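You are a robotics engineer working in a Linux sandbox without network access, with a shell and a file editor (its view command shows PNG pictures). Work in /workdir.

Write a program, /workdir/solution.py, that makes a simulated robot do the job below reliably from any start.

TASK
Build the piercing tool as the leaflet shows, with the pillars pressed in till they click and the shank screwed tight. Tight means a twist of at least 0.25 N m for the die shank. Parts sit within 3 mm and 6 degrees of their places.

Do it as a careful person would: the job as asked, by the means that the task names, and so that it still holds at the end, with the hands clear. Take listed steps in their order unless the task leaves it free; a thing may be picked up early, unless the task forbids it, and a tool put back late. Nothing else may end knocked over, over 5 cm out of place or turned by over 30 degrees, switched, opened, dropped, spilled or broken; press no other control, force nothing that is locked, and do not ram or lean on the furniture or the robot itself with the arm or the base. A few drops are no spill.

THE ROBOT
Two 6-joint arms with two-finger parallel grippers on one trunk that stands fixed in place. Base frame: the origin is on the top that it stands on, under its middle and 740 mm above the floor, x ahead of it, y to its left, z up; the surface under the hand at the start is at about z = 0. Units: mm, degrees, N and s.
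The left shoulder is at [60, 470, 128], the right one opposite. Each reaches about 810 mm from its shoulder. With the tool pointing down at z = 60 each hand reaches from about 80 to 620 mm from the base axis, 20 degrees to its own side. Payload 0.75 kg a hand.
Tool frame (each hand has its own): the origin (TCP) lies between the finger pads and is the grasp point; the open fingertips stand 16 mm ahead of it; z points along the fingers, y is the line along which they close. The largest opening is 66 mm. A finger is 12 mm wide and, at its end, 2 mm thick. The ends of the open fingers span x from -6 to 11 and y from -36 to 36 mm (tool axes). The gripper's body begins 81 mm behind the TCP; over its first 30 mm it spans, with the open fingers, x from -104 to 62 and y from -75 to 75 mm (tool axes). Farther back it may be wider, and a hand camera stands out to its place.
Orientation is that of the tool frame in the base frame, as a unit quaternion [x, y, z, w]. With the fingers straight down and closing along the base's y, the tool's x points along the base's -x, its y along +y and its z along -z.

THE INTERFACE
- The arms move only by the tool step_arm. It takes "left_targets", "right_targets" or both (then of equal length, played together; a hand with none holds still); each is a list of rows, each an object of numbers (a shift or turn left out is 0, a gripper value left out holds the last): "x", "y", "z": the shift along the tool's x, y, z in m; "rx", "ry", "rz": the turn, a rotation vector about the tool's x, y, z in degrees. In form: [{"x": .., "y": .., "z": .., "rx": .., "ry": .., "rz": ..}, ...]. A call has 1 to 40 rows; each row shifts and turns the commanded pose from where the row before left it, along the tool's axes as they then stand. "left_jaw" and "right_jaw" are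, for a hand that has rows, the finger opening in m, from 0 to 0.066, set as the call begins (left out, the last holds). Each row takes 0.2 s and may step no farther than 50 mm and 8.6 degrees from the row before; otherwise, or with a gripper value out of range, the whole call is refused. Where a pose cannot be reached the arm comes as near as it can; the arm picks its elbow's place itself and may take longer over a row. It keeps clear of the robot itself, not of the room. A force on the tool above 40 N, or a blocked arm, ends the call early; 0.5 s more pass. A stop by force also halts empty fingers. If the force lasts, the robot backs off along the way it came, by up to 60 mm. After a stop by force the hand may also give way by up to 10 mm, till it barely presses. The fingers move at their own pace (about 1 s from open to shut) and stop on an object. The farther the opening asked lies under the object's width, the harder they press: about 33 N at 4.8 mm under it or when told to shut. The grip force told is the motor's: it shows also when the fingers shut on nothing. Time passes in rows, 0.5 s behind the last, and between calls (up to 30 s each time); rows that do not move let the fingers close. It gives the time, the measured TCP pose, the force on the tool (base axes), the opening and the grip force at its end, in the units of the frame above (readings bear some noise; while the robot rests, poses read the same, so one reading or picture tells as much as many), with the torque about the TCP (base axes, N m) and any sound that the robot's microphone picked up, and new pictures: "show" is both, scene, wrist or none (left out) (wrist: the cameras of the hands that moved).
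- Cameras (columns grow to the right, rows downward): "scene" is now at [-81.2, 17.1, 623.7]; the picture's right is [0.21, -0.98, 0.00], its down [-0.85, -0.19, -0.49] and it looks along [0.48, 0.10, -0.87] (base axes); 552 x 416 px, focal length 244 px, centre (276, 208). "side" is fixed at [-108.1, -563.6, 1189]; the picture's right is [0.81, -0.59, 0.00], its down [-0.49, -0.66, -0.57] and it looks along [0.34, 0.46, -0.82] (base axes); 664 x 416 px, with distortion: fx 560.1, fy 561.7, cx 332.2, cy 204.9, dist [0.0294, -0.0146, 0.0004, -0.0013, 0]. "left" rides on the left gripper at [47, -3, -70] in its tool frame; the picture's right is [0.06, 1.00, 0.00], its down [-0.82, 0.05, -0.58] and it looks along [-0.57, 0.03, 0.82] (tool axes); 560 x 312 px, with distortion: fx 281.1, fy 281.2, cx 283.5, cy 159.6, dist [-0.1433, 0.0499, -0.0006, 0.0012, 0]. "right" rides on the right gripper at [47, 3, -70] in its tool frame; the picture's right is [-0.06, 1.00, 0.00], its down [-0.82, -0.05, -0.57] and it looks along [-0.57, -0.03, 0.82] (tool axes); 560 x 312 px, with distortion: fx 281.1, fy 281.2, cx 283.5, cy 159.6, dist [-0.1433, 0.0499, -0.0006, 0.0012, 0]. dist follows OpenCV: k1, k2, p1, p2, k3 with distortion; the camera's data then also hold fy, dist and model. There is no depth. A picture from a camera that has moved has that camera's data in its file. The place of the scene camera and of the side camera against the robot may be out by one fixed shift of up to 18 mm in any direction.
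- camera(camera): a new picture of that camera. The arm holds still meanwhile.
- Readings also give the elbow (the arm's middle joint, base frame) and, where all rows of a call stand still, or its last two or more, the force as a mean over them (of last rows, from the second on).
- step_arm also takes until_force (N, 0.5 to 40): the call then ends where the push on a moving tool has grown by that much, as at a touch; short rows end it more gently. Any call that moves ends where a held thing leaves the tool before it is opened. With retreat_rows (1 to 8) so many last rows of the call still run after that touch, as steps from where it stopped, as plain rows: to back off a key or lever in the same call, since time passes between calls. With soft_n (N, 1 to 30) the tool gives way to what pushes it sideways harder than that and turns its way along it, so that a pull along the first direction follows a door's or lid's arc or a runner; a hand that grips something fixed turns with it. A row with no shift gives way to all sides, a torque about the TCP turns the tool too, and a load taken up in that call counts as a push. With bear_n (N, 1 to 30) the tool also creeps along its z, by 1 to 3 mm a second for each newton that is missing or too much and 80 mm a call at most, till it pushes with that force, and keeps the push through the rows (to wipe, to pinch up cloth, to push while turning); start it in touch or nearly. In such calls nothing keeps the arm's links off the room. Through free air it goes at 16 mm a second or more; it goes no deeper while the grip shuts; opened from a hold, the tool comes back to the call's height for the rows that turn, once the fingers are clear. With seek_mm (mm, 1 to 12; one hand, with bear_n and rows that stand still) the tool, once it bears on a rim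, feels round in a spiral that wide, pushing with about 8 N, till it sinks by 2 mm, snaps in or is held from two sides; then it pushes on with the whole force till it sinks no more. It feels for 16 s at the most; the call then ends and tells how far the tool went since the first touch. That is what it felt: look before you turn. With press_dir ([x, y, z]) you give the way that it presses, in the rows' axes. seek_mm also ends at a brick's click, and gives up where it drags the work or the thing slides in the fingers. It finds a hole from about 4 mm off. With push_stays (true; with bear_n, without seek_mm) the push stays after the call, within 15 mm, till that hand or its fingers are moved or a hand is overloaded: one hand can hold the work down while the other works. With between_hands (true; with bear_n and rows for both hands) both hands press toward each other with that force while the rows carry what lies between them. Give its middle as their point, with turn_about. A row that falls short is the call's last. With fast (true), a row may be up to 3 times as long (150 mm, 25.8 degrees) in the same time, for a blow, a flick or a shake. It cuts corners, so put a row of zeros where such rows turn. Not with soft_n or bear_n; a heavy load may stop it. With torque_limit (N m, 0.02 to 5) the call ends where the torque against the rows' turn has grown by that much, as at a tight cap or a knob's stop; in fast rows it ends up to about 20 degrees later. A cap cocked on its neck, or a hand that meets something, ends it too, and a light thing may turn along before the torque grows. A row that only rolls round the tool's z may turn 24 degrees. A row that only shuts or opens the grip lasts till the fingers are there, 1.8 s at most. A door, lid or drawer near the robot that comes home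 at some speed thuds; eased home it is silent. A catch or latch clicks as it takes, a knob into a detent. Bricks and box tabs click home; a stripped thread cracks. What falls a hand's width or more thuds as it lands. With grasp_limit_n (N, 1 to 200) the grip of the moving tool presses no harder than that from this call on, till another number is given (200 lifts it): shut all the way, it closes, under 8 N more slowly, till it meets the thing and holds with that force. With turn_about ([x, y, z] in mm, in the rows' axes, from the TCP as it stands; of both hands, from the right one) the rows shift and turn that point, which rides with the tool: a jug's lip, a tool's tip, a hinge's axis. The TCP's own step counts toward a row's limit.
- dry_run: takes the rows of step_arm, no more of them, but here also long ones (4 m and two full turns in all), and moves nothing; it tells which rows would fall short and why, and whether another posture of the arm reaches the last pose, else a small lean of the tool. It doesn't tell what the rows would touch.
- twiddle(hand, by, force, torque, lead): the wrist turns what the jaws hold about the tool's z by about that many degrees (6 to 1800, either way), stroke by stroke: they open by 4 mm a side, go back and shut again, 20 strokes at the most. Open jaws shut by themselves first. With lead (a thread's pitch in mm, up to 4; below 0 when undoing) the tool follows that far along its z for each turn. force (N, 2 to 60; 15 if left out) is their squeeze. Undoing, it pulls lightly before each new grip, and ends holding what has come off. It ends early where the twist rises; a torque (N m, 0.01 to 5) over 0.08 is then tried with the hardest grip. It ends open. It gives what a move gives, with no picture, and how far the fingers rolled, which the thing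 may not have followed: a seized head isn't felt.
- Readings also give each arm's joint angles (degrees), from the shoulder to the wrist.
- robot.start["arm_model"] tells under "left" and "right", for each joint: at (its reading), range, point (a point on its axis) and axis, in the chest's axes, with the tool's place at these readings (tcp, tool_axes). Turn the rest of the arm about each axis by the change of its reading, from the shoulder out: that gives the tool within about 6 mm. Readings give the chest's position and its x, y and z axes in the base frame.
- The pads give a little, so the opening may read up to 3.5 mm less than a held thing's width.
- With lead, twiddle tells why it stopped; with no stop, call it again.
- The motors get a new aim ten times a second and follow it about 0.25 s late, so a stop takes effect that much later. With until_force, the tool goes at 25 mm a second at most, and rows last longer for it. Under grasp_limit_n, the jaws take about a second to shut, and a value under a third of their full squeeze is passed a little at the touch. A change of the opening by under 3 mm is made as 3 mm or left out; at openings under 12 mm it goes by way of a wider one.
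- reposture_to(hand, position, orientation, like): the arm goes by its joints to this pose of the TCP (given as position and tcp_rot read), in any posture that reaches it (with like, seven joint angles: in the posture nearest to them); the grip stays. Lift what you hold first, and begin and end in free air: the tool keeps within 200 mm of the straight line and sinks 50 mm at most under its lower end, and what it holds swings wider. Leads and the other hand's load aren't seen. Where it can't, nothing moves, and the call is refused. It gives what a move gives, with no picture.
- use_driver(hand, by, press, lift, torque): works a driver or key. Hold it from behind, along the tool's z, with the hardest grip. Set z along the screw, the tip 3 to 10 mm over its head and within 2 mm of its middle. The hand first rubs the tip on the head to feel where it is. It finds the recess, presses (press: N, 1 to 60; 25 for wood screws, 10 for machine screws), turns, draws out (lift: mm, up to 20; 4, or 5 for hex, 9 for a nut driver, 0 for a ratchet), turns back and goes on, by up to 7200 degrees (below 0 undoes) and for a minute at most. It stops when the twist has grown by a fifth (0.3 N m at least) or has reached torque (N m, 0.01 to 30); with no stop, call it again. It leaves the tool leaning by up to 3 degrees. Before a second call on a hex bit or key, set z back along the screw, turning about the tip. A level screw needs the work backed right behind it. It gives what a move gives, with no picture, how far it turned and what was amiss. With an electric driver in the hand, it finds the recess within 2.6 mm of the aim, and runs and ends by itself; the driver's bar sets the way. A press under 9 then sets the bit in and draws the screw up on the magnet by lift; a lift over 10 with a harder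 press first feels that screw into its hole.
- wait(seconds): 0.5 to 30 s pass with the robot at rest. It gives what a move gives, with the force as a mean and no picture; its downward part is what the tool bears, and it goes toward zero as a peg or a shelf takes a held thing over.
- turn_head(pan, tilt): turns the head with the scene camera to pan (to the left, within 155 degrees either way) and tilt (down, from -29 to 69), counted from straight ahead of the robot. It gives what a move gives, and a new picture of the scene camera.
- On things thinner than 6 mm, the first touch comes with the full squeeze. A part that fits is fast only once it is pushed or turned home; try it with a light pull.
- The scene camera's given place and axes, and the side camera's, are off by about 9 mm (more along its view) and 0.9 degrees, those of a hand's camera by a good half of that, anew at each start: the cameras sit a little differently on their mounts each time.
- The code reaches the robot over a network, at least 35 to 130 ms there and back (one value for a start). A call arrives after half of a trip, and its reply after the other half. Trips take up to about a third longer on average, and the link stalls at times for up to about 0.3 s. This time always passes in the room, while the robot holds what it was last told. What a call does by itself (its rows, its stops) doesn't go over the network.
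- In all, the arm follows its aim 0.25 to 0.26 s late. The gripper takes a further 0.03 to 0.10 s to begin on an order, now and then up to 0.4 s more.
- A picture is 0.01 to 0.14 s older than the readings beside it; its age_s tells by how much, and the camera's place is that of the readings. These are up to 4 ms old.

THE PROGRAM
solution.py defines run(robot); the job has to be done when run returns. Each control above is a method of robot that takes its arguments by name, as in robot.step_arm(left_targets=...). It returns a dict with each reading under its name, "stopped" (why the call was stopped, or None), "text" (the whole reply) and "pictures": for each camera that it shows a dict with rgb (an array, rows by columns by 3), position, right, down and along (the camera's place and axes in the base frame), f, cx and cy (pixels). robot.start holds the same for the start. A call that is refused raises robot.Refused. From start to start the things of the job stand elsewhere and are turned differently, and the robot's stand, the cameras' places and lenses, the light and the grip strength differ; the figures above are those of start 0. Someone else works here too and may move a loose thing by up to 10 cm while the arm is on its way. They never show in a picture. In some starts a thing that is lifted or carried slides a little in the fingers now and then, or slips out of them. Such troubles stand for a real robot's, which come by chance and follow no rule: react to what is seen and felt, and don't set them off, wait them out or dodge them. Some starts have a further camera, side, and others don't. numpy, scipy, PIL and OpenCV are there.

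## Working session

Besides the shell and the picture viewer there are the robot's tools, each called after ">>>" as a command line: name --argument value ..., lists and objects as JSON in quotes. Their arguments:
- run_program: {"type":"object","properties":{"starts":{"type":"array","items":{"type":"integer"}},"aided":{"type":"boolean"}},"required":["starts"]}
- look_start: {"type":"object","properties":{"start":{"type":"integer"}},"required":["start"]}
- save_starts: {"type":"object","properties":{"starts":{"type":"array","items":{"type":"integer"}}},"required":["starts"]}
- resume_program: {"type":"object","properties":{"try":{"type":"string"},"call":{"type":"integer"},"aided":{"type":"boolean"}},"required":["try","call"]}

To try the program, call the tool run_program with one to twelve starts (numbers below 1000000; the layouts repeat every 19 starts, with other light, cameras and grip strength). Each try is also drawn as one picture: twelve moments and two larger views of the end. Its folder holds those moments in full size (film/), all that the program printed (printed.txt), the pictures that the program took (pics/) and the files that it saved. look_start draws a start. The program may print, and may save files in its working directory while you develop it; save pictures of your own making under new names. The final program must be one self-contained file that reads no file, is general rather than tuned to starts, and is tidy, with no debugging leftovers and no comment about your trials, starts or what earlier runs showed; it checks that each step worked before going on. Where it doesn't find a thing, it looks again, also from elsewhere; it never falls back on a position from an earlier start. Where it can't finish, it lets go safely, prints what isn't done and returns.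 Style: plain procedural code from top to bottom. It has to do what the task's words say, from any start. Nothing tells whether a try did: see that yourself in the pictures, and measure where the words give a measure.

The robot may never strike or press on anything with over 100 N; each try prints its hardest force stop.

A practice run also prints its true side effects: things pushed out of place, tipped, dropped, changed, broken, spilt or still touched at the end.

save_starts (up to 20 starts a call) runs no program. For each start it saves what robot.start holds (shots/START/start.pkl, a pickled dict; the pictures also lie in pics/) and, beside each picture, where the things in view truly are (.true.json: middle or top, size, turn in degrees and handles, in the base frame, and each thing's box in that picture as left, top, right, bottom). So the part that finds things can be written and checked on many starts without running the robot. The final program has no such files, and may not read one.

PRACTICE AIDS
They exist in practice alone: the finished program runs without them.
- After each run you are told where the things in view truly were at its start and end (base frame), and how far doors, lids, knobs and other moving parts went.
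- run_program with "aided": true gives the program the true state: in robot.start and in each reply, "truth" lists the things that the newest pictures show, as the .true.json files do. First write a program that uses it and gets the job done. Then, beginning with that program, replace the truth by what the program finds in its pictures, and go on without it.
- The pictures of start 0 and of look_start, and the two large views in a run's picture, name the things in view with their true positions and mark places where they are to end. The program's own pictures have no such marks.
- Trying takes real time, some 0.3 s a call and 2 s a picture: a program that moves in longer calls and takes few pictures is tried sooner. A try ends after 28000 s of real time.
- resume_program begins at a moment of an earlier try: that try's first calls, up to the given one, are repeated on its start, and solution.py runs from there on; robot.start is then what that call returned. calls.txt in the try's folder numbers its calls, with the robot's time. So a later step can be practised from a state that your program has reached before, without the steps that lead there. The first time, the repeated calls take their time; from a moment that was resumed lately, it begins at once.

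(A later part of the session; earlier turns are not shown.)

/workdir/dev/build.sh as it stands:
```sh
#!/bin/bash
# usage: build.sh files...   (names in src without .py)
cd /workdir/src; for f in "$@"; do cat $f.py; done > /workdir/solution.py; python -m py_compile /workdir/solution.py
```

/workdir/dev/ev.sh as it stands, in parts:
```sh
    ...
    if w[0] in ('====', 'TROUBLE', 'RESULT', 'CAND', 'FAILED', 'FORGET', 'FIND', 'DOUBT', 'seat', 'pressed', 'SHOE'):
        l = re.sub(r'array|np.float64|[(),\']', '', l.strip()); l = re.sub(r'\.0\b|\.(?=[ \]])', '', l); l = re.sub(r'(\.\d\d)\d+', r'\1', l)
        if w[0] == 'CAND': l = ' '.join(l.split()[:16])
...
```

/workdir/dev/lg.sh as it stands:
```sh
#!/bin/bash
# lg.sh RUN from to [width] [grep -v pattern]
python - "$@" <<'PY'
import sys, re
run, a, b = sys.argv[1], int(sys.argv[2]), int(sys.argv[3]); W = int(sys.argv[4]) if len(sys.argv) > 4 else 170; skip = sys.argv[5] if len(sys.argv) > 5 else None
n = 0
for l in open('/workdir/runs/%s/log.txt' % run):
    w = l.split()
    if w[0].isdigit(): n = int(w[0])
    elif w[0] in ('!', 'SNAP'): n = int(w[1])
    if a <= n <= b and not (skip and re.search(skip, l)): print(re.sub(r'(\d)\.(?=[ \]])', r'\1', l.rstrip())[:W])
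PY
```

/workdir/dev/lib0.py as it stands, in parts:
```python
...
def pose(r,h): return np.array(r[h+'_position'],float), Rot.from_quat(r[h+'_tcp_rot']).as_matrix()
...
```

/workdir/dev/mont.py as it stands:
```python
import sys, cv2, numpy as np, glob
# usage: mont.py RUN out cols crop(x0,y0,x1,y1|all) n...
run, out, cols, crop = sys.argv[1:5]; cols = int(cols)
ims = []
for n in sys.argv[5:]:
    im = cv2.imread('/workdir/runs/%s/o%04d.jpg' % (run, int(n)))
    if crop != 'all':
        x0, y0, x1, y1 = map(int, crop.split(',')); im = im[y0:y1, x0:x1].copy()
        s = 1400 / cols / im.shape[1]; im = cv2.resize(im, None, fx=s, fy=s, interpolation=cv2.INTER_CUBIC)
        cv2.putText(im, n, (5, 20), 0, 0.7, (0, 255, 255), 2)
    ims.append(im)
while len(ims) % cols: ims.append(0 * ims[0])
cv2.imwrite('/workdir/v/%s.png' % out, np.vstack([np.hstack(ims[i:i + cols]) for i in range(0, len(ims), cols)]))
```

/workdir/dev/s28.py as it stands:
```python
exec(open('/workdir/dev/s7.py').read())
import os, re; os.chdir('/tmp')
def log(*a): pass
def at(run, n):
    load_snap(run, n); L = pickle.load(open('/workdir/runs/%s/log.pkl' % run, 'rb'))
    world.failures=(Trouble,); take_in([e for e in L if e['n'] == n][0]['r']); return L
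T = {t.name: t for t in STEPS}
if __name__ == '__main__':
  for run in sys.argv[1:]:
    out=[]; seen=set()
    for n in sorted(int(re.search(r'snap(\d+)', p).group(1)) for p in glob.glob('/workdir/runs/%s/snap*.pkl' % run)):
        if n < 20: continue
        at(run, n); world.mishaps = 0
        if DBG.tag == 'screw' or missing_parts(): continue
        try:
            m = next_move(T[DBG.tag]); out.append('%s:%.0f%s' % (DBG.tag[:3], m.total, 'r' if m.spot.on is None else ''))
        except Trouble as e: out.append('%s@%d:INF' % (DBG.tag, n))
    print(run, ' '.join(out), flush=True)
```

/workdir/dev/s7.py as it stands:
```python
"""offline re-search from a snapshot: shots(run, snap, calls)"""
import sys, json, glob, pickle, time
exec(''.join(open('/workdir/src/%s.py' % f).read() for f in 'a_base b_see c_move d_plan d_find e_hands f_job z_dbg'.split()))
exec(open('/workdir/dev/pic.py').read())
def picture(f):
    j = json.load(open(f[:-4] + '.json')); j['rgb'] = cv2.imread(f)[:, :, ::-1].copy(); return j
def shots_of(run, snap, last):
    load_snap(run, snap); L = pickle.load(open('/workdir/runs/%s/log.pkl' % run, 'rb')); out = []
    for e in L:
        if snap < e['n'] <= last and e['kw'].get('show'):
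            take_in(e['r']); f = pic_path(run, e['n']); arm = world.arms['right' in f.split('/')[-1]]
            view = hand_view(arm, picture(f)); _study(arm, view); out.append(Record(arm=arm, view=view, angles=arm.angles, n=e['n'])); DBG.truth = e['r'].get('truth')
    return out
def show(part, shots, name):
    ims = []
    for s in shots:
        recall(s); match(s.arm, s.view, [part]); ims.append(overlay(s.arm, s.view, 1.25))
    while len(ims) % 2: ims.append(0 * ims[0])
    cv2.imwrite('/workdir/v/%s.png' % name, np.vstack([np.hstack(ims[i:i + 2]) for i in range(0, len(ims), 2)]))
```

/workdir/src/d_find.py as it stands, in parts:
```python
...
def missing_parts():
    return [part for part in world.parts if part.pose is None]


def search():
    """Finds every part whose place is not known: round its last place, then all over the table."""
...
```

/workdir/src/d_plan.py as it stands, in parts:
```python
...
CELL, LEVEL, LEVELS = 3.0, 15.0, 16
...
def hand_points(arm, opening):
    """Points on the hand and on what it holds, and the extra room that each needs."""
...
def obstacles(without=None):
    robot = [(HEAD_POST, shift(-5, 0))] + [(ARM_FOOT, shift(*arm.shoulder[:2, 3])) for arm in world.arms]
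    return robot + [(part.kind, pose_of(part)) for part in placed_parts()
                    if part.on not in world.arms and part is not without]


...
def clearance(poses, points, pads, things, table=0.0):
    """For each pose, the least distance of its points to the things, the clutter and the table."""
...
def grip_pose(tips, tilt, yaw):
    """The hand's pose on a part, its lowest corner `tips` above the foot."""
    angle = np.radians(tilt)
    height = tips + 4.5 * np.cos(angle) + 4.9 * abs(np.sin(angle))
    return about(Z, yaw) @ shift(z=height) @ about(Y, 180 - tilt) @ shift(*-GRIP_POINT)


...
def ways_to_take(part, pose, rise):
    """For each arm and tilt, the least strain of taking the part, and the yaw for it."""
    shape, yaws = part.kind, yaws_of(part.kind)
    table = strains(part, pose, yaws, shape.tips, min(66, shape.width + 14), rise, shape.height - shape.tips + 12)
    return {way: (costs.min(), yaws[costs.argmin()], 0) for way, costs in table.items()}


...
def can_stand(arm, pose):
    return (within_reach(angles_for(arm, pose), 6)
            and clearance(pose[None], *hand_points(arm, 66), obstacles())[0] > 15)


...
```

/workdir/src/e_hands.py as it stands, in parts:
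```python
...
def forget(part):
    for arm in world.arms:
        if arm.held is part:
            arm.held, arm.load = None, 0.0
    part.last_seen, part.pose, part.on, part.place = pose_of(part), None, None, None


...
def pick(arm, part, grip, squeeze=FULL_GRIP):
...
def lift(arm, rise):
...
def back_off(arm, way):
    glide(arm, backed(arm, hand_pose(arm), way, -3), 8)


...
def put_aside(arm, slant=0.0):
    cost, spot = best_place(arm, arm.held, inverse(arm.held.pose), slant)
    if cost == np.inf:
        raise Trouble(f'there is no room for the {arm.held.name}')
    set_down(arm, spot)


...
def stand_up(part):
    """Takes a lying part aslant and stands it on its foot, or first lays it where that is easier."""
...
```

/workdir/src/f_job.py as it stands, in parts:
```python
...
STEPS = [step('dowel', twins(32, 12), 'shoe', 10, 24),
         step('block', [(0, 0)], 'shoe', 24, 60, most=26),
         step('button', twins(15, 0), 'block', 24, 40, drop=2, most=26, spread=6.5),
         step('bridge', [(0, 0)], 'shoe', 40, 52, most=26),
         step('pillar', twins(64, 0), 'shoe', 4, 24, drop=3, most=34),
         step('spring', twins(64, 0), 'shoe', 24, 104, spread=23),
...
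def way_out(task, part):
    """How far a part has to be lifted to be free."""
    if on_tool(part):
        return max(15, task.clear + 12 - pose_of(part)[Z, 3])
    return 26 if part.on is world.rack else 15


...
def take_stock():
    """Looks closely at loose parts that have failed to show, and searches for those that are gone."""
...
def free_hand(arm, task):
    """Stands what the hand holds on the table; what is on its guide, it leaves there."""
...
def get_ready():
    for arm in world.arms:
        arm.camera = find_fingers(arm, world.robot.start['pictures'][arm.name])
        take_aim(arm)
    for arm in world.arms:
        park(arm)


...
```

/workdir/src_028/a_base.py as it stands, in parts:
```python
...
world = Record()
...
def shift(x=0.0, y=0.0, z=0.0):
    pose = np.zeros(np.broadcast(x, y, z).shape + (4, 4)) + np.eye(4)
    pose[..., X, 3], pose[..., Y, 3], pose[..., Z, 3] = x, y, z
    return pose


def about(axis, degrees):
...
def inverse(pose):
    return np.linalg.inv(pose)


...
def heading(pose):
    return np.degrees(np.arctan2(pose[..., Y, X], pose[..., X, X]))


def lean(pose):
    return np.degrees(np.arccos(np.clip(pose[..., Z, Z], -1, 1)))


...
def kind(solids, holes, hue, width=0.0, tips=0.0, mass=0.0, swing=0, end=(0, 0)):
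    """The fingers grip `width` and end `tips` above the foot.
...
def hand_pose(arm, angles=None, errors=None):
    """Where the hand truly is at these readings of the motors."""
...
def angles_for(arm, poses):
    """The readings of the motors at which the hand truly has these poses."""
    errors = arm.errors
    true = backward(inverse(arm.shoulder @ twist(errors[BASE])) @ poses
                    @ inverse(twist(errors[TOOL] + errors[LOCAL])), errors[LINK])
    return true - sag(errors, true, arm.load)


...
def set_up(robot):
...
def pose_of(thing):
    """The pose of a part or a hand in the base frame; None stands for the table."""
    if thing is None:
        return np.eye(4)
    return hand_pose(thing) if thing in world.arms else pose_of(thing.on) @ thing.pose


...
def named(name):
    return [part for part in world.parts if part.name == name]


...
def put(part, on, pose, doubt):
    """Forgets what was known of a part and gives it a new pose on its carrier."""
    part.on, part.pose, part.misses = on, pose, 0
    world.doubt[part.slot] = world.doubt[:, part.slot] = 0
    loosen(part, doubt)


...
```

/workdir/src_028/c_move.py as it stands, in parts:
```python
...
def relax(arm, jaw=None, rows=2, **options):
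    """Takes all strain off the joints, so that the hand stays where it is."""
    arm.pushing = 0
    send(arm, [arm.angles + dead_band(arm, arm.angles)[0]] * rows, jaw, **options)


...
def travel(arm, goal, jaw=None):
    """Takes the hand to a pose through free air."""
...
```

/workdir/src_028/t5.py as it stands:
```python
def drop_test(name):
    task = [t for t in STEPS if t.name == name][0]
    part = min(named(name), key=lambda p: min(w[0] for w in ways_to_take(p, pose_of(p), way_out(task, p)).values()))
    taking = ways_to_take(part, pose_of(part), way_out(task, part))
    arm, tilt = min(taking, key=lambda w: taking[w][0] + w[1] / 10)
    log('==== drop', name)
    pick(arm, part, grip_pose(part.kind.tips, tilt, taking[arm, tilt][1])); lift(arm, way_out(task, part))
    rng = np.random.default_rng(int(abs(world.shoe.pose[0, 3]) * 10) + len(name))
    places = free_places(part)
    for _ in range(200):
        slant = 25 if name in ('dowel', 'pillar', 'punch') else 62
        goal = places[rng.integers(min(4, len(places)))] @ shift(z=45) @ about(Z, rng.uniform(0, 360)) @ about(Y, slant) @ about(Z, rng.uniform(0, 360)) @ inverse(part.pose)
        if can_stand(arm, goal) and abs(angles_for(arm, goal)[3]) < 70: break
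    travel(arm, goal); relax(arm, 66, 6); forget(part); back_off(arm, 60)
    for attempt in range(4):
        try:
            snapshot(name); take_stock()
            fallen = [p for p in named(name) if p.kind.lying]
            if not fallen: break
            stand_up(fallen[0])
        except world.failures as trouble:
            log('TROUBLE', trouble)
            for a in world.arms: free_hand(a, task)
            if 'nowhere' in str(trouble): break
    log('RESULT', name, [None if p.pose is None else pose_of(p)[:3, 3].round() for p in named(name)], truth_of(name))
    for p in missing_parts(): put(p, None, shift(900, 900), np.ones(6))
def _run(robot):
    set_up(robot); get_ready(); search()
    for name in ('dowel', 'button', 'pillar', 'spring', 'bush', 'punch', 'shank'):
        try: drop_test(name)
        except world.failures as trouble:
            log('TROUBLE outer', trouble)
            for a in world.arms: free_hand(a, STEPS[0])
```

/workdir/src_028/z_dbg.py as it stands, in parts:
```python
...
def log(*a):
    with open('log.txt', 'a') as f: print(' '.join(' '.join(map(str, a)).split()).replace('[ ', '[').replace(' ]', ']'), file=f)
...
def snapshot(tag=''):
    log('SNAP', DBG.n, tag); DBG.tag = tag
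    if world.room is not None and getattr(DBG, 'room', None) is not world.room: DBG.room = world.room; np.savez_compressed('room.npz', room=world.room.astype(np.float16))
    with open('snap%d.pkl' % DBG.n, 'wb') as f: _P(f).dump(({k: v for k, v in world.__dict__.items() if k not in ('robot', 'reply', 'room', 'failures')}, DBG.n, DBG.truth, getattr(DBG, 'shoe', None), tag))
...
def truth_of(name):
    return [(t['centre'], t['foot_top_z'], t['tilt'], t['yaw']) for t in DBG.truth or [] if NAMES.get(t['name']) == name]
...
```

```bash
cd /workdir && cat > src/t7.py <<'EOF'

def drop_test(name):
    task = [t for t in STEPS if t.name == name][0]
    part = min(named(name), key=lambda p: min(w[0] for w in ways_to_take(p, pose_of(p), way_out(task, p)).values()))
    taking = ways_to_take(part, pose_of(part), way_out(task, part))
    arm, tilt = min(taking, key=lambda w: taking[w][0] + w[1] / 10)
    log('==== drop', name)
    pick(arm, part, grip_pose(part.kind.tips, tilt, taking[arm, tilt][1])); lift(arm, way_out(task, part))
    rng = np.random.default_rng(int(abs(world.shoe.pose[0, 3]) * 10) + len(name))
    floors = [world.shoe, world.shoe, world.rack, named('plate')[0], named('block')[0]]
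    for _ in range(500):
        floor = floors[rng.integers(len(floors))]
        slant = rng.choice([3, 15, 30]) if name in ('dowel', 'pillar', 'punch') else rng.choice([3, 25, 60])
        at = pose_of(floor) @ shift(*rng.uniform(-0.6, 0.6, 2) * floor.kind.patch, floor.kind.middle[Z] + 22 + part.kind.radius * np.sin(np.radians(slant)))
        goal = at @ about(Z, rng.uniform(0, 360)) @ about(Y, slant) @ about(Z, rng.uniform(0, 360)) @ inverse(part.pose)
        if can_stand(arm, goal) and abs(angles_for(arm, goal)[3]) < 70: break
    travel(arm, goal); relax(arm, 66, 6); forget(part); back_off(arm, 60)
    for attempt in range(4):
        try:
            snapshot(name); take_stock()
            if part.kind.lying: stand_up(part); continue
            if pose_of(part)[Z, 3] < 3: break
            taking = ways_to_take(part, pose_of(part), 15)
            arm, tilt = min(taking, key=lambda w: taking[w][0] + w[1] / 10)
            log('==== take', name, taking[arm, tilt][0], pose_of(part)[:3, 3], lean(pose_of(part)))
            if taking[arm, tilt][0] == np.inf: break
            pick(arm, part, grip_pose(part.kind.tips, tilt, taking[arm, tilt][1])); lift(arm, 15); put_aside(arm)
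        except world.failures as trouble:
            log('TROUBLE', trouble)
            for a in world.arms: free_hand(a, task)
            if 'nowhere' in str(trouble): break
    log('RESULT', name, floor.name, slant, [None if p.pose is None else pose_of(p)[:3, 3].round() for p in named(name)], truth_of(name))
    for p in missing_parts(): put(p, None, shift(900, 900), np.ones(6))
_survey = survey
def survey(height, turn, near=None):
    return _survey(height, turn, near) if height >= 200 else []
def _run(robot):
    set_up(robot); get_ready(); search()
    for name in ('dowel', 'button', 'pillar', 'spring', 'bush', 'punch', 'shank'):
        try: drop_test(name)
        except world.failures as trouble:
            log('TROUBLE outer', trouble)
            for a in world.arms: free_hand(a, STEPS[0])
EOF
dev/build.sh a_base b_see c_move d_plan d_find e_hands f_job z_dbg t1 t7
```

```text
(no output)
```

>>> run_program --starts '[143,144,145,146]' --aided true

```text
start 143: the program ran to its end; ended at 1397 s after 462 calls; force stops 1, the hardest at 40 N; side effects: none; picture: runs/029_start143/film.png
truly, at the start (base frame, mm): die shoe middle [387.0, 62.0, 12.0], turned 64.0 degrees; die block middle [121.0, 8.0, 8.0], turned 99.0 degrees; stripper bridge middle [303.0, 219.0, 9.0], turned -166.0 degrees; punch plate middle [263.0, 80.0, 17.0], turned -90.0 degrees; dowel pin middle [422.0, -123.0, 31.0], turned -97.0 degrees; die button middle [221.0, 297.0, 11.0], turned 51.0 degrees; die spring middle [321.0, 411.0, 20.0], turned -25.0 degrees; pillar bush middle [560.0, -216.0, 12.0], turned -90.0 degrees; piercing punch middle [428.0, -69.0, 19.0], turned 96.0 degrees; dowel pin middle [417.0, -168.0, 31.0], turned -97.0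 degrees; die button middle [193.0, -39.0, 11.0], turned 39.0 degrees; die spring middle [363.0, 309.0, 20.0], turned -145.0 degrees; pillar bush middle [279.0, -74.0, 12.0], turned -4.0 degrees; piercing punch middle [496.0, 69.0, 19.0], turned 100.0 degrees; die shank middle [176.0, 154.0, 21.0], turned 57.0 degrees; guide pillar middle [470.0, -128.0, 56.0], turned -97.0 degrees
truly, at the end (base frame, mm): die shoe middle [387.0, 62.0, 12.0], turned 64.0 degrees; die block middle [121.0, 8.0, 8.0], turned 99.0 degrees; stripper bridge middle [303.0, 219.0, 9.0], turned -166.0 degrees; punch plate middle [263.0, 80.0, 17.0], turned -90.0 degrees; dowel pin middle [422.0, -123.0, 31.0], turned -97.0 degrees; die button middle [221.0, 297.0, 11.0], turned 51.0 degrees; die spring middle [321.0, 411.0, 20.0], turned -25.0 degrees; pillar bush middle [560.0, -216.0, 12.0], turned -90.0 degrees; piercing punch middle [428.0, -69.0, 19.0], turned 96.0 degrees; dowel pin middle [117.0, 29.0, 24.0], turned -163.0 degrees; die button middle [167.0, -78.0, 11.0], turned 106.0 degrees; die spring middle [106.0, 104.0, 20.0], turned 54.0 degrees; pillar bush middle [108.0, -98.0, 12.0], turned -43.0 degrees; piercing punch middle [185.0, 66.0, 19.0], turned 161.0 degrees; die shank middle [165.0, 163.0, 21.0], turned -107.0 degrees; guide pillar middle [469.0, -128.0, 56.0], turned -97.0 degrees

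start 144: the program ran to its end; ended at 1410 s after 438 calls; force stops 0; side effects: none; picture: runs/029_start144/film.png
truly, at the start (base frame, mm): die shoe middle [335.0, 125.0, 12.0], turned -83.0 degrees; die block middle [326.0, 518.0, 8.0], turned -16.0 degrees; stripper bridge middle [381.0, 375.0, 9.0], turned -10.0 degrees; punch plate middle [138.0, 115.0, 17.0], turned -16.0 degrees; dowel pin middle [367.0, -39.0, 31.0], turned -96.0 degrees; die button middle [321.0, 440.0, 11.0], turned -63.0 degrees; die spring middle [122.0, 281.0, 20.0], turned -111.0 degrees; pillar bush middle [374.0, -204.0, 12.0], turned 170.0 degrees; piercing punch middle [419.0, 216.0, 19.0], turned -53.0 degrees; dowel pin middle [362.0, -85.0, 31.0], turned -96.0 degrees; die button middle [79.0, -36.0, 11.0], turned -22.0 degrees; die spring middle [220.0, 265.0, 20.0], turned 50.0 degrees; pillar bush middle [191.0, -187.0, 12.0], turned 151.0 degrees; piercing punch middle [168.0, -32.0, 19.0], turned -66.0 degrees; die shank middle [369.0, 283.0, 21.0], turned -145.0 degrees; guide pillar middle [414.0, -44.0, 56.0], turned -96.0 degrees
truly, at the end (base frame, mm): die shoe middle [335.0, 125.0, 12.0], turned -83.0 degrees; die block middle [326.0, 518.0, 8.0], turned -16.0 degrees; stripper bridge middle [381.0, 375.0, 9.0], turned -10.0 degrees; punch plate middle [138.0, 115.0, 17.0], turned -16.0 degrees; dowel pin middle [210.0, 1.0, 25.0], turned 88.0 degrees; die button middle [203.0, 100.0, 12.0], turned 161.0 degrees; die spring middle [122.0, 281.0, 20.0], turned -111.0 degrees; pillar bush middle [374.0, -204.0, 12.0], turned 170.0 degrees; piercing punch middle [126.0, 40.0, 19.0], turned 39.0 degrees; dowel pin middle [362.0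, -85.0, 31.0], turned -96.0 degrees; die button middle [79.0, -36.0, 11.0], turned -22.0 degrees; die spring middle [229.0, -61.0, 20.0], turned -36.0 degrees; pillar bush middle [128.0, -79.0, 12.0], turned -155.0 degrees; piercing punch middle [168.0, -32.0, 19.0], turned -66.0 degrees; die shank middle [170.0, 19.0, 21.0], turned -173.0 degrees; guide pillar middle [68.0, 60.0, 50.0], turned -132.0 degrees

start 145: the program ran to its end; ended at 1218 s after 439 calls; force stops 0; side effects: none; picture: runs/029_start145/film.png
truly, at the start (base frame, mm): die shoe middle [355.0, 27.0, 12.0], turned 24.0 degrees; die block middle [267.0, 344.0, 8.0], turned -67.0 degrees; stripper bridge middle [415.0, 257.0, 9.0], turned -161.0 degrees; punch plate middle [158.0, -36.0, 17.0], turned -88.0 degrees; dowel pin middle [405.0, -108.0, 31.0], turned -79.0 degrees; die button middle [507.0, 62.0, 11.0], turned 48.0 degrees; die spring middle [388.0, 167.0, 20.0], turned 160.0 degrees; pillar bush middle [479.0, -234.0, 12.0], turned 7.0 degrees; piercing punch middle [508.0, -27.0, 19.0], turned -177.0 degrees; dowel pin middle [414.0, -153.0, 31.0], turned -79.0 degrees; die button middle [232.0, 169.0, 11.0], turned 107.0 degrees; die spring middle [449.0, 378.0, 20.0], turned 2.0 degrees; pillar bush middle [238.0, -88.0, 12.0], turned -156.0 degrees; piercing punch middle [406.0, -225.0, 19.0], turned -138.0 degrees; die shank middle [288.0, 195.0, 21.0], turned 5.0 degrees; guide pillar middle [452.0, -99.0, 56.0], turned -79.0 degrees
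truly, at the end (base frame, mm): die shoe middle [355.0, 27.0, 12.0], turned 24.0 degrees; die block middle [267.0, 344.0, 8.0], turned -67.0 degrees; stripper bridge middle [415.0, 257.0, 9.0], turned -161.0 degrees; punch plate middle [157.0, -36.0, 17.0], turned -87.0 degrees; dowel pin middle [404.0, -108.0, 31.0], turned -80.0 degrees; die button middle [247.0, 23.0, 11.0], turned 108.0 degrees; die spring middle [230.0, -15.0, 20.0], turned 19.0 degrees; pillar bush middle [479.0, -234.0, 12.0], turned 7.0 degrees; dowel pin middle [110.0, 86.0, 25.0], turned 126.0 degrees; die button middle [232.0, 169.0, 11.0], turned 107.0 degrees; die spring middle [449.0, 378.0, 20.0], turned 2.0 degrees; pillar bush middle [70.0, -115.0, 12.0], turned 124.0 degrees; piercing punch middle [89.0, 45.0, 19.0], turned 139.0 degrees; die shank middle [70.0, 144.0, 21.0], turned 39.0 degrees; guide pillar middle [452.0, -99.0, 56.0], turned -80.0 degrees; guide pillar middle [167.0, 105.0, 50.0], turned 169.0 degrees

start 146: the program ran to its end; ended at 1447 s after 517 calls; force stops 0; side effects: none; picture: runs/029_start146/film.png
truly, at the start (base frame, mm): die shoe middle [409.0, 40.0, 12.0], turned 74.0 degrees; die block middle [204.0, 234.0, 8.0], turned 142.0 degrees; stripper bridge middle [340.0, 227.0, 9.0], turned -128.0 degrees; punch plate middle [145.0, 89.0, 17.0], turned -168.0 degrees; dowel pin middle [347.0, -136.0, 31.0], turned -89.0 degrees; die button middle [470.0, -196.0, 11.0], turned -2.0 degrees; die spring middle [318.0, 373.0, 20.0], turned 30.0 degrees; pillar bush middle [168.0, 7.0, 12.0], turned -74.0 degrees; piercing punch middle [464.0, -116.0, 19.0], turned -164.0 degrees; dowel pin middle [348.0, -182.0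, 31.0], turned -89.0 degrees; die button middle [182.0, -100.0, 11.0], turned 140.0 degrees; die spring middle [448.0, 335.0, 20.0], turned 19.0 degrees; pillar bush middle [238.0, -27.0, 12.0], turned -178.0 degrees; piercing punch middle [191.0, -158.0, 19.0], turned 141.0 degrees; die shank middle [433.0, 245.0, 21.0], turned 3.0 degrees; guide pillar middle [395.0, -135.0, 56.0], turned -89.0 degrees
truly, at the end (base frame, mm): die shoe middle [409.0, 40.0, 12.0], turned 74.0 degrees; die block middle [204.0, 234.0, 8.0], turned 142.0 degrees; stripper bridge middle [340.0, 227.0, 9.0], turned -128.0 degrees; punch plate middle [145.0, 89.0, 17.0], turned -168.0 degrees; dowel pin middle [347.0, -137.0, 31.0], turned -90.0 degrees; die button middle [470.0, -196.0, 11.0], turned -2.0 degrees; die spring middle [318.0, 373.0, 20.0], turned 30.0 degrees; pillar bush middle [187.0, 17.0, 12.0], turned -117.0 degrees; piercing punch middle [464.0, -116.0, 19.0], turned -164.0 degrees; dowel pin middle [186.0, -41.0, 25.0], turned -59.0 degrees; die button middle [70.0, -83.0, 11.0], turned -4.0 degrees; die spring middle [147.0, -82.0, 20.0], turned 85.0 degrees; pillar bush middle [238.0, -27.0, 12.0], turned -178.0 degrees; piercing punch middle [293.0, 43.0, 19.0], turned 136.0 degrees; die shank middle [305.0, -21.0, 21.0], turned 135.0 degrees; guide pillar middle [395.0, -137.0, 56.0], turned -89.0 degrees
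```

```bash
cd /workdir; for r in 143 144 145 146; do echo == $r; grep -E "^====|RESULT|TROUBLE|FIND|^! |FAILED|SLID" runs/029_start$r/log.txt | sed -n '/==== drop/,$p' | sed 's/np.float64//g; s/array//g' | cut -c1-210; done
```

```text
== 143
==== drop dowel
FIND dowel 4 None
FIND dowel 4 None
FIND dowel 4 None
FIND dowel 4 None
FIND dowel 4 None
FIND dowel 4 None
FIND dowel 4 None
! 149 step_arm {'stopped': 'stopped in row 15 (right hand): the force on the tool passed its limit at 40 N (the readings are from after the stop); the commanded pose is now the measured one'}
FIND dowel 4 None
TROUBLE the dowel is nowhere to be seen
RESULT dowel block 15 [([425., -127., 6.]), None] [([422.0, -123.0, 31.0], [6.0, 56.0], 0, -97.0), ([117.0, 29.0, 24.0], [-1.0, 49.0], 28, -163.0)]
==== drop button
FIND button 4 (True, ([386., 37.]), (-65.0))
==== stand button right 3.384615251953353 3.1587416476593235 3.3675363312384303
RESULT button shoe 25 [([170., -81., 0.]), ([228., 295., 0.])] [([221.0, 297.0, 11.0], [0.0, 22.0], 0, 51.0), ([167.0, -78.0, 11.0], [0.0, 22.0], 0, 106.0)]
==== drop pillar
FIND pillar 4 (False, ([396., -151.]), (180.0))
==== take pillar 0.10271292038656067 [396.1 -151.42 21.88] 0.003028792063835436
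RESULT pillar rack 3 [([473., -134., 6.]), ([210., -41., 0.])] [([469.0, -128.0, 56.0], [6.0, 106.0], 0, -97.0)]
==== drop spring
FIND spring 4 (False, ([381., 81.]), (180.0))
==== take spring 0.18872172673920937 [381.28 81.36 24.08] 0.004182695824206986
RESULT spring shoe 3 [([330., 408., 0.]), ([110., 102., 0.])] [([321.0, 411.0, 20.0], [0.0, 40.0], 0, -25.0), ([106.0, 104.0, 20.0], [0.0, 40.0], 0, 54.0)]
==== drop bush
FIND bush 4 None
FIND bush 4 (False, ([133., 5.]), (0.0))
==== take bush 0.42396493702163784 [132.54 5.24 16.1] 0.0009597528511631876
RESULT bush block 3 [([110., -101., -0.]), ([563., -224., 0.])] [([560.0, -216.0, 12.0], [0.0, 23.0], 0, -90.0), ([108.0, -98.0, 12.0], [0.0, 23.0], 0, -43.0)]
==== drop punch
FIND punch 4 (False, ([405., 27.]), (0.0))
==== take punch 0.8235274964919211 [405.27 26.57 23.91] 0.0005800140029647254
RESULT punch shoe 3 [([432., -75., 0.]), ([189., 63., -0.])] [([428.0, -69.0, 19.0], [0.0, 38.0], 0, 96.0), ([185.0, 66.0, 19.0], [0.0, 38.0], 0, 161.0)]
==== drop shank
FIND shank 4 (False, ([383., 77.]), (180.0))
==== take shank 1.7124597870413463 [382.74 77.19 24.15] 0.001692577345787913
RESULT shank shoe 3 [([170., 161., 0.])] [([165.0, 163.0, 21.0], [0.0, 42.0], 0, -107.0)]
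== 144
==== drop dowel
FIND dowel 4 (False, ([334., -76.]), (180.0))
==== take dowel 0.324458457639524 [334.26 -75.66 22.05] 0.0027384449991278465
RESULT dowel rack 3 [([210., 1., 0.]), ([363., -85., 6.])] [([210.0, 1.0, 25.0], [0.0, 50.0], 0, 88.0), ([362.0, -85.0, 31.0], [6.0, 56.0], 0, -96.0)]
==== drop button
FIND button 4 None
FIND button 4 None
FIND button 4 None
FIND button 4 None
FIND button 4 None
FIND button 4 None
FIND button 4 None
FIND button 4 None
TROUBLE the button is nowhere to be seen
RESULT button plate 25 [([78., -37., 0.]), None] [([203.0, 100.0, 12.0], [-3.0, 27.0], 50, 161.0), ([79.0, -36.0, 11.0], [0.0, 22.0], 0, -22.0)]
==== drop pillar
FIND pillar 4 (True, ([360., 9.]), (111.0))
==== stand pillar left 3.3882927471972897 1.4916538005525133 2.988442882751124
RESULT pillar rack 30 [([68., 59., -0.]), ([411., -89., 6.])] [([68.0, 60.0, 50.0], [0.0, 100.0], 0, -132.0)]
==== drop spring
FIND spring 4 (False, ([339., 83.]), (0.0))
==== take spring 0.18490217063666983 [339.38 82.69 24.35] 0.0037772772692999043
RESULT spring shoe 25 [([230., -61., 0.]), ([121., 281., 0.])] [([122.0, 281.0, 20.0], [0.0, 40.0], 0, -111.0), ([229.0, -61.0, 20.0], [0.0, 40.0], 0, -36.0)]
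==== drop bush
FIND bush 4 (False, ([309., 124.]), (-0.0))
==== take bush 0.4278652267730709 [308.63 123.63 23.99] 0.0019348891900627984
RESULT bush shoe 25 [([377., -204., 0.]), ([129., -80., 0.])] [([374.0, -204.0, 12.0], [0.0, 23.0], 0, 170.0), ([128.0, -79.0, 12.0], [0.0, 23.0], 0, -155.0)]
==== drop punch
FIND punch 4 (True, ([308., 540.]), (123.0))
==== stand punch left 4.654808177470704 4.7523886091693965 4.161911803531388
RESULT punch block 30 [([168., -32., 0.]), ([127., 40., -0.])] [([126.0, 40.0, 19.0], [0.0, 38.0], 0, 39.0), ([168.0, -32.0, 19.0], [0.0, 38.0], 0, -66.0)]
==== drop shank
FIND shank 4 (False, ([332., 177.]), (-0.0))
==== take shank 1.2743404839951593 [331.93 177.44 24.81] 0.001113424932631125
RESULT shank shoe 3 [([170., 19., 0.])] [([170.0, 19.0, 21.0], [0.0, 42.0], 0, -173.0)]
== 145
==== drop dowel
FIND dowel 4 (True, ([295., 106.]), (-68.0))
==== stand dowel left 3.9455102033979506 4.085172114287719 3.9129875747060128
RESULT dowel shoe 3 [([406., -115., 6.]), ([111., 81., 0.])] [([405.0, -108.0, 31.0], [6.0, 56.0], 0, -79.0), ([110.0, 86.0, 25.0], [0.0, 50.0], 0, 126.0)]
==== drop button
FIND button 4 (False, ([340., 27.]), (-0.0))
==== take button 0.20989721724943536 [340.11 27.14 24.15] 0.001810877653098347
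RESULT button shoe 3 [([229., -20., 0.]), ([233., 164., 0.])] [([228.0, -15.0, 11.0], [0.0, 22.0], 0, 94.0), ([232.0, 169.0, 11.0], [0.0, 22.0], 0, 107.0)]
==== drop pillar
FIND pillar 4 (True, ([224., 14.]), (-34.0))
==== stand pillar left inf 2.258331932959525 2.7580927951477348
FIND button 4 (False, ([248., 17.]), (-0.0))
==== stand pillar left 2.677450869341915 2.5961969811525334 2.6768753122125637
RESULT pillar plate 15 [([453., -106., 6.]), ([167., 100., 0.])] [([452.0, -99.0, 56.0], [6.0, 106.0], 0, -80.0)]
==== drop spring
FIND spring 4 (False, ([394., 50.]), (-180.0))
==== take spring 0.20543925847006628 [393.58 49.84 24.25] 0.0038434235413356377
RESULT spring shoe 25 [([231., -21., 0.]), ([452., 373., -0.])] [([230.0, -15.0, 20.0], [0.0, 40.0], 0, 19.0), ([449.0, 378.0, 20.0], [0.0, 40.0], 0, 2.0)]
==== drop bush
FIND bush 4 (False, ([157., 14.]), (180.0))
==== take bush 0.43969487330990853 [157.18 13.99 11.95] 0.0007969038330293668
RESULT bush plate 25 [([70., -120., -0.]), ([481., -241., 0.])] [([479.0, -234.0, 12.0], [0.0, 23.0], 0, 7.0), ([70.0, -115.0, 12.0], [0.0, 23.0], 0, 124.0)]
==== drop punch
FIND punch 4 (True, ([337., 8.]), (-9.0))
==== stand punch left inf 4.961123115142765 4.029368622209044
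==== stand punch left 4.023412619230114 4.529063003627962 4.02876532679933
RESULT punch shoe 3 [([90., 40., -0.]), ([510., -34., 0.])] [([508.0, -27.0, 19.0], [0.0, 38.0], 0, -177.0), ([89.0, 45.0, 19.0], [0.0, 38.0], 0, 139.0)]
==== drop shank
FIND shank 4 (False, ([341., 27.]), (0.0))
==== take shank 1.6681474773500178 [341.03 27.05 24.26] 0.0007061291322002159
RESULT shank shoe 3 [([71., 139., 0.])] [([70.0, 144.0, 21.0], [0.0, 42.0], 0, 39.0)]
== 146
==== drop dowel
FIND dowel 4 (False, ([108., 83.]), (-0.0))
==== take dowel 0.1365091470080652 [107.92 83.35 11.74] 0.00039201321686464986
RESULT dowel plate 3 [([352., -134., 6.]), ([191., -40., -0.])] [([347.0, -136.0, 31.0], [6.0, 56.0], 0, -89.0), ([186.0, -41.0, 25.0], [0.0, 50.0], 0, -59.0)]
==== drop button
FIND button 4 (True, ([426., -11.]), (-20.0))
==== stand button left inf 4.245613558644433 3.7492834551995347
TROUBLE the left hand has no free way
==== stand button left inf 3.1040845878039924 4.766294560641236
==== stand button right 4.764468687868121 3.2735779845980737 3.4573652698008903
TROUBLE the button does not show where it was
FIND button 4 (True, ([83., -3.]), (-58.0))
==== stand button left 8.132445470866777 11.924565851194753 3.744445447277827
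RESULT button shoe 3 [([475., -195., -0.]), ([71., -82., -0.])] [([470.0, -196.0, 11.0], [0.0, 22.0], 0, -2.0), ([70.0, -83.0, 11.0], [0.0, 22.0], 0, -4.0)]
==== drop pillar
FIND pillar 4 (False, ([314., -184.]), (180.0))
==== take pillar 0.0760826995955213 [313.55 -184.22 21.75] 0.0021137442330397818
RESULT pillar rack 3 [([399., -133., 6.]), ([292., 19., -0.])] [([395.0, -137.0, 56.0], [6.0, 106.0], 0, -89.0)]
==== drop spring
FIND spring 4 (False, ([215., 238.]), (0.0))
==== take spring 0.19083525317035108 [215.23 238.3 16.17] 0.0013022849861279715
RESULT spring block 25 [([150., -80., 0.]), ([320., 377., -0.])] [([318.0, 373.0, 20.0], [0.0, 40.0], 0, 30.0), ([147.0, -82.0, 20.0], [0.0, 40.0], 0, 85.0)]
==== drop bush
FIND bush 4 (False, ([424., 50.]), (0.0))
==== take bush 0.41542546486425797 [423.83 50.42 24.25] 0.0021148045601637635
RESULT bush shoe 25 [([190., 18., 0.]), ([242., -25., 0.])] [([187.0, 17.0, 12.0], [0.0, 23.0], 0, -117.0), ([238.0, -27.0, 12.0], [0.0, 23.0], 0, -178.0)]
==== drop punch
FIND punch 4 (True, ([329., 28.]), (-29.0))
==== stand punch right 5.078876533403825 5.068736262262609 5.408343812969402
TROUBLE the right hand has no free way
FAILED put_aside the right hand has no free way
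FAILED put_aside the right hand has no free way
FIND pillar 4 (True, ([239., 45.]), (155.0))
==== take punch 0.07139210561528714 [298.14 45.31 32.98] 1.1348802310967105
TROUBLE the punch is not where it was
FIND punch 4 (False, ([297., 45.]), (0.0))
RESULT punch shoe 15 [([297., 45., -0.]), ([469., -113., 0.])] [([464.0, -116.0, 19.0], [0.0, 38.0], 0, -164.0), ([293.0, 43.0, 19.0], [0.0, 38.0], 0, 136.0)]
==== drop shank
FIND shank 4 (False, ([410., 50.]), (180.0))
==== take shank 2.060401979547547 [409.61 50.11 23.89] 0.000560777223095992
TROUBLE there is no room for the shank
==== take shank 1.6555499409392138 [409.36 50.79 24.32] 0.46171930042202713
RESULT shank shoe 3 [([309., -19., -0.])] [([305.0, -21.0, 21.0], [0.0, 42.0], 0, 135.0)]
```

```bash
cd /workdir && dev/lg.sh 029_start143 143 153 200 | cut -c1-220; echo; awk '/==== stand punch/{p=1} p{print} /FIND pillar/{if(p)exit}' runs/029_start146/log.txt | cut -c1-200 | head -30; python dev/mont.py 029_start143 m1 2 all 146 148 152
```

```text
143 LOOK l [-0 -0 -0 -0 0 0]
144 l n31 [532 375 70] miss [1 2.4 0] F [0 -0 1] w 66.0
145 LOOK l [-0 -0 -0 -0 0 0]
146 l n13 [517 340 82] miss [0.1 0.3 -0.4] F [-3 0 0] w 66.0
147 LOOK l [-0 -0 -0 -0 0 0]
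CAND dowel 4 23 [('L', [561.0, 243.0], 0.55), ('L', [558.0, 204.0], 0.51), ('L', [561.0, 243.0], 0.5), ('U', [570.0, 324.0], 0.4), ('U', [531.0, 324.0], 0.33)] [([422.0, -123.0, 31.0], [6.0, 56.0], 0,
FIND dowel 4 None
148 l n17 [320 430 261] miss [-0.1 -0.1 1.2] F [2 -0 1] w 66.0
! 149 step_arm {'stopped': 'stopped in row 15 (right hand): the force on the tool passed its limit at 40 N (the readings are from after the stop); the commanded pose is now the measured one'}
150 r n14 [336 -471 126] miss [3 10 20] F [-3 -0 1] w 65.2
151 r n28 [336 -369 79] miss [0.7 0.2 -0.7] F [0 -0 1] w 65.8
152 LOOK r [0 0 0 0 0 -0]
153 r n16 [354 -413 59] miss [0.6 -0.2 1.6] F [0 0 1] w 65.8

==== stand punch right 5.078876533403825 5.068736262262609 5.408343812969402
369 l n22 [319. 431. 262.] miss [-1.5 0.4 2.3] F [2. 0. 1.] w 65.5
370 r n26 [361. 10. 66.] miss [-0.3 0.7 1.] F [-5. 0. -0.] w 53.1
371 LOOK r [1. -0. 0.4 -0.1 -0. 0.3] shoe:0.89/1.6/1.1 bush:0.86/0.8/0.6 punch:0.74/1.1/0.9 pillar:0.96/0.5/0.4
372 r n4 [348. 16. 39.] miss [-0.9 -2. 1.2] F [6. 0. -0.] w 27.0
373 LOOK r [-0.1 0.2 -0.1 -0. 0. -0.1] shoe:0.90/1.1/0.7 bush:0.73/0.8/0.5 punch:0.78/0.7/0.5 pillar:0.98/0.6/0.4
374 r n5 [339. 21. 20.] miss [-0.8 -1.3 -0.8] F [-1. 0. 1.] w 27.0
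375 LOOK r [0.3 0.1 -0. -0. -0. 0.1] bush:0.72/1.1/1.1 punch:0.77/1.0/0.9 pillar:0.92/0.9/0.5
376 r n4 [334. 24. 15.] miss [-1.3 1.4 -0.7] F [-3. -0. 2.] w 27.0
377 r n2 [334. 24. 15.] miss [-1.2 1.5 -0.8] F [-5. 1. 1.] w 27.0
378 r n2 [337. 24. 16.] miss [0.5 -0.2 0.8] F [-7. 0. 1.] w 27.0
379 r n3 [336. 25. 16.] miss [0.5 0.1 2.6] F [-0. 1. 7.] w 26.7 push 1.0
381 r n6 [335. 26. 31.] miss [0.3 2. 1.] F [3. 1. -1.] w 11.6 push -1.0
382 LOOK r [-0. -0.1 -0. -0. -0. -0.] err [-3.5 -14.7 -0.8] z 13 tilt 86/0.9 yaw 32.0/77.3 bush:0.80/1.0/0.3 punch:0.89/2.3/1.1 pillar:0.92/1.2/0.7
TROUBLE the right hand has no free way
383 r n21 [290. 49. 75.] miss [-0.9 -1.1 3.6] F [2. -0. 1.] w 11.6 push -1.0
384 LOOK r [-1.4 -0.3 0.4 -0.1 -0.1 -0.3] err [0. -1.7 -0.2] z 31 tilt 1/0.8 shoe:0.89/1.5/1.5 rack:0.94/0.8/1.4 bush:0.73/1.2/0.8 button:0.74/0.3/0.1 punch:0.79/2.5/0.7 pillar:0.30/0.3/0.5 pillar:0.0
FAILED put_aside the right hand has no free way
FAILED put_aside the right hand has no free way
387 r n3 [274. 51. 77.] miss [-1.1 2.2 -1.9] F [-5. -0. 1.] w 29.6
SNAP 387 punch
DOUBT punch
388 r n30 [323. -430. 261.] miss [3.3 -0.7 0.7] F [2. 0. 1.] w 29.6
389 l n23 [244. 60. 94.] miss [0. -0.2 -0.6] F [1. 0. 1.] w 65.5
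390 LOOK l [-0.2 0.3 0.4 -0. 0.1 -0.] shoe:0.93/1.1/0.8 bridge:0.76/0.8/0.6 bush:0.81/0.7/0.3 button:0.66/0.4/0.2 punch:0.43/4.9/0.9 punch:0.86/0.3/0.2 pillar:0.20/0.6/0.2 dowel:0.76/0.7/0.6
391 l n28 [312. 99. 94.] miss [-0.9 -1.2 -2.8] F [0. -0. 1.] w 65.5
392 LOOK l [-0.1 -0. 0. 0. -0.1 -0.1] shoe:1.00/1.7/0.8 rack:0.96/0.4/1.6 plate:0.90/1.0/0.5 spring:0.86/0.3/0.6 bush:0.75/0.3/1.0 bush:0.70/0.2/0.6 punch:0.08/1.8/1.8 pillar:0.07/0.5/0.1 dowel:0.85/0
393 l n14 [274. 94. 98.] miss [0.7 2.1 0.4] F [3. 0. -0.] w 65.5
394 LOOK l [-0. -0.2 0.2 -0. 0.1 -0.] shoe:0.96/1.1/0.2 rack:0.95/0.5/1.5 bush:0.85/0.6/1.2 bush:0.79/0.3/0.3 button:0.79/0.2/0.5 punch:0.09/1.3/0.2 punch:0.83/0.2/0.4 pillar:0.23/0.5/0.3 dowel:0.82/0
395 l n31 [248. 17. 99.] miss [0.1 -2.1 1.6] F [1. 0. 1.] w 65.5[ WARN:0@0.015] global loadsave.cpp:275 findDecoder imread_('/workdir/runs/029_start143/o0146.jpg'): can't open/read file: check file path/integrity
[ WARN:0@0.015] global loadsave.cpp:275 findDecoder imread_('/workdir/runs/029_start143/o0148.jpg'): can't open/read file: check file path/integrity
Traceback (most recent call last):
  File "/workdir/dev/mont.py", line 12, in <module>
    while len(ims) % cols: ims.append(0 * ims[0])
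                                      ~~^~~~~~~~
TypeError: unsupported operand type(s) for *: 'int' and 'NoneType'
```

```bash
cd /workdir && cat > dev/s32.py <<'EOF'
exec(open('/workdir/dev/s28.py').read().split("if __name__")[0])
run='029_start143'
n = min(int(re.search(r'snap(\d+)', p).group(1)) for p in glob.glob('/workdir/runs/%s/snap*.pkl' % run))
L = at(run, n); e = [e for e in L if e['n'] == 150][0]; arm = world.arms[1]
P = hand_pose(arm, e['path']); pts, pads = hand_points(None, 66)
print(np.c_[P[:, :3, 3], lean(P), heading(P), clearance(P, pts, pads, obstacles()), e['path']].round(0))
print([e for e in L if e['n'] == 149][0]['r']['text'][:600])
R = world.room; im = np.zeros(R.shape[1:] + (3,), np.uint8); H = ((R == 0) * (np.arange(LEVELS)[:, None, None] + 1)).max(0)
im[:] = cv2.applyColorMap((H * 15).astype(np.uint8), cv2.COLORMAP_JET); im[H == 0] = 255
im = cv2.resize(im, None, fx=2, fy=2, interpolation=0)
for p in P[:, :3, 3]: cv2.circle(im, (int(p[0] / 1.5), int((p[1] + 660) / 1.5)), 2, (0, 0, 0), -1)
cv2.imwrite('/workdir/v/m1.png', np.ascontiguousarray(im.transpose(1, 0, 2)[::-1, ::-1]))
EOF
python dev/s32.py; python dev/mont.py 029_start143 m2 2 all 152 154
```

```text
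[[ 321. -431.  262.  179. -171.  130.   10.   -8.   92.   -2.   94.   -4.]
 [ 323. -433.  255.  179. -169.  130.   10.   -8.   93.   -1.   92.   -7.]
 [ 327. -435.  245.  179. -167.  130.    9.   -7.   95.   -1.   90.  -10.]
 [ 330. -439.  232.  178. -163.  130.    7.   -7.   97.   -0.   87.  -15.]
 [ 334. -443.  217.  177. -160.  129.    6.   -7.  100.    1.   84.  -20.]
 [ 336. -448.  200.  176. -156.  118.    4.   -6.  102.    1.   80.  -26.]
 [ 338. -453.  183.  176. -152.  107.    3.   -6.  105.    2.   76.  -32.]
 [ 339. -459.  166.  175. -148.   98.    1.   -5.  108.    3.   72.  -38.]
 [ 339. -465.  150.  174. -144.   90.   -1.   -5.  111.    4.   69.  -44.]
 [ 338. -470.  135.  173. -141.   76.   -2.   -5.  114.    4.   65.  -49.]
 [ 336. -474.  123.  173. -138.   63.   -3.   -4.  116.    5.   63.  -54.]
 [ 334. -478.  114.  172. -136.   64.   -4.   -4.  118.    5.   60.  -57.]
 [ 333. -480.  108.  172. -134.   53.   -5.   -4.  119.    6.   59.  -59.]
 [ 332. -481.  106.  172. -134.   54.   -5.   -4.  119.    6.   58.  -60.]]
time: 532.0
left_position: [312.5, 430.3, 260.4]
left_tcp_rot: [0.051, 0.998, 0.001, -0.023]
left_wrist_force: [-0.5, -0.2, -0.3]
left_moment: [0.04, 0.0, 0.02]
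left_grip_width: 66.0
left_finger_force: 0.0
left_joint angles: [8.8, -17.5, 0.0, 102.2, 0.1, 98.1, 2.9]
left_elbow: [27.0, 475.0, 431.9]
right_position: [336.1, -467.8, 126.0]
right_tcp_rot: [-0.443, 0.892, 0.004, 0.089]
right_wrist_force: [-4.1, 2.1, 1.6]
right_moment: [-0.1, -0.09, -0.06]
right_grip_width: 65.2
right_finger_force: 0.0
right_joint angles: [-3.5, -17.6, 0.0, 129.0, 6.3, 60.1, -59.0]
right_elbow: [25.9, -468.0, 432.0]
```

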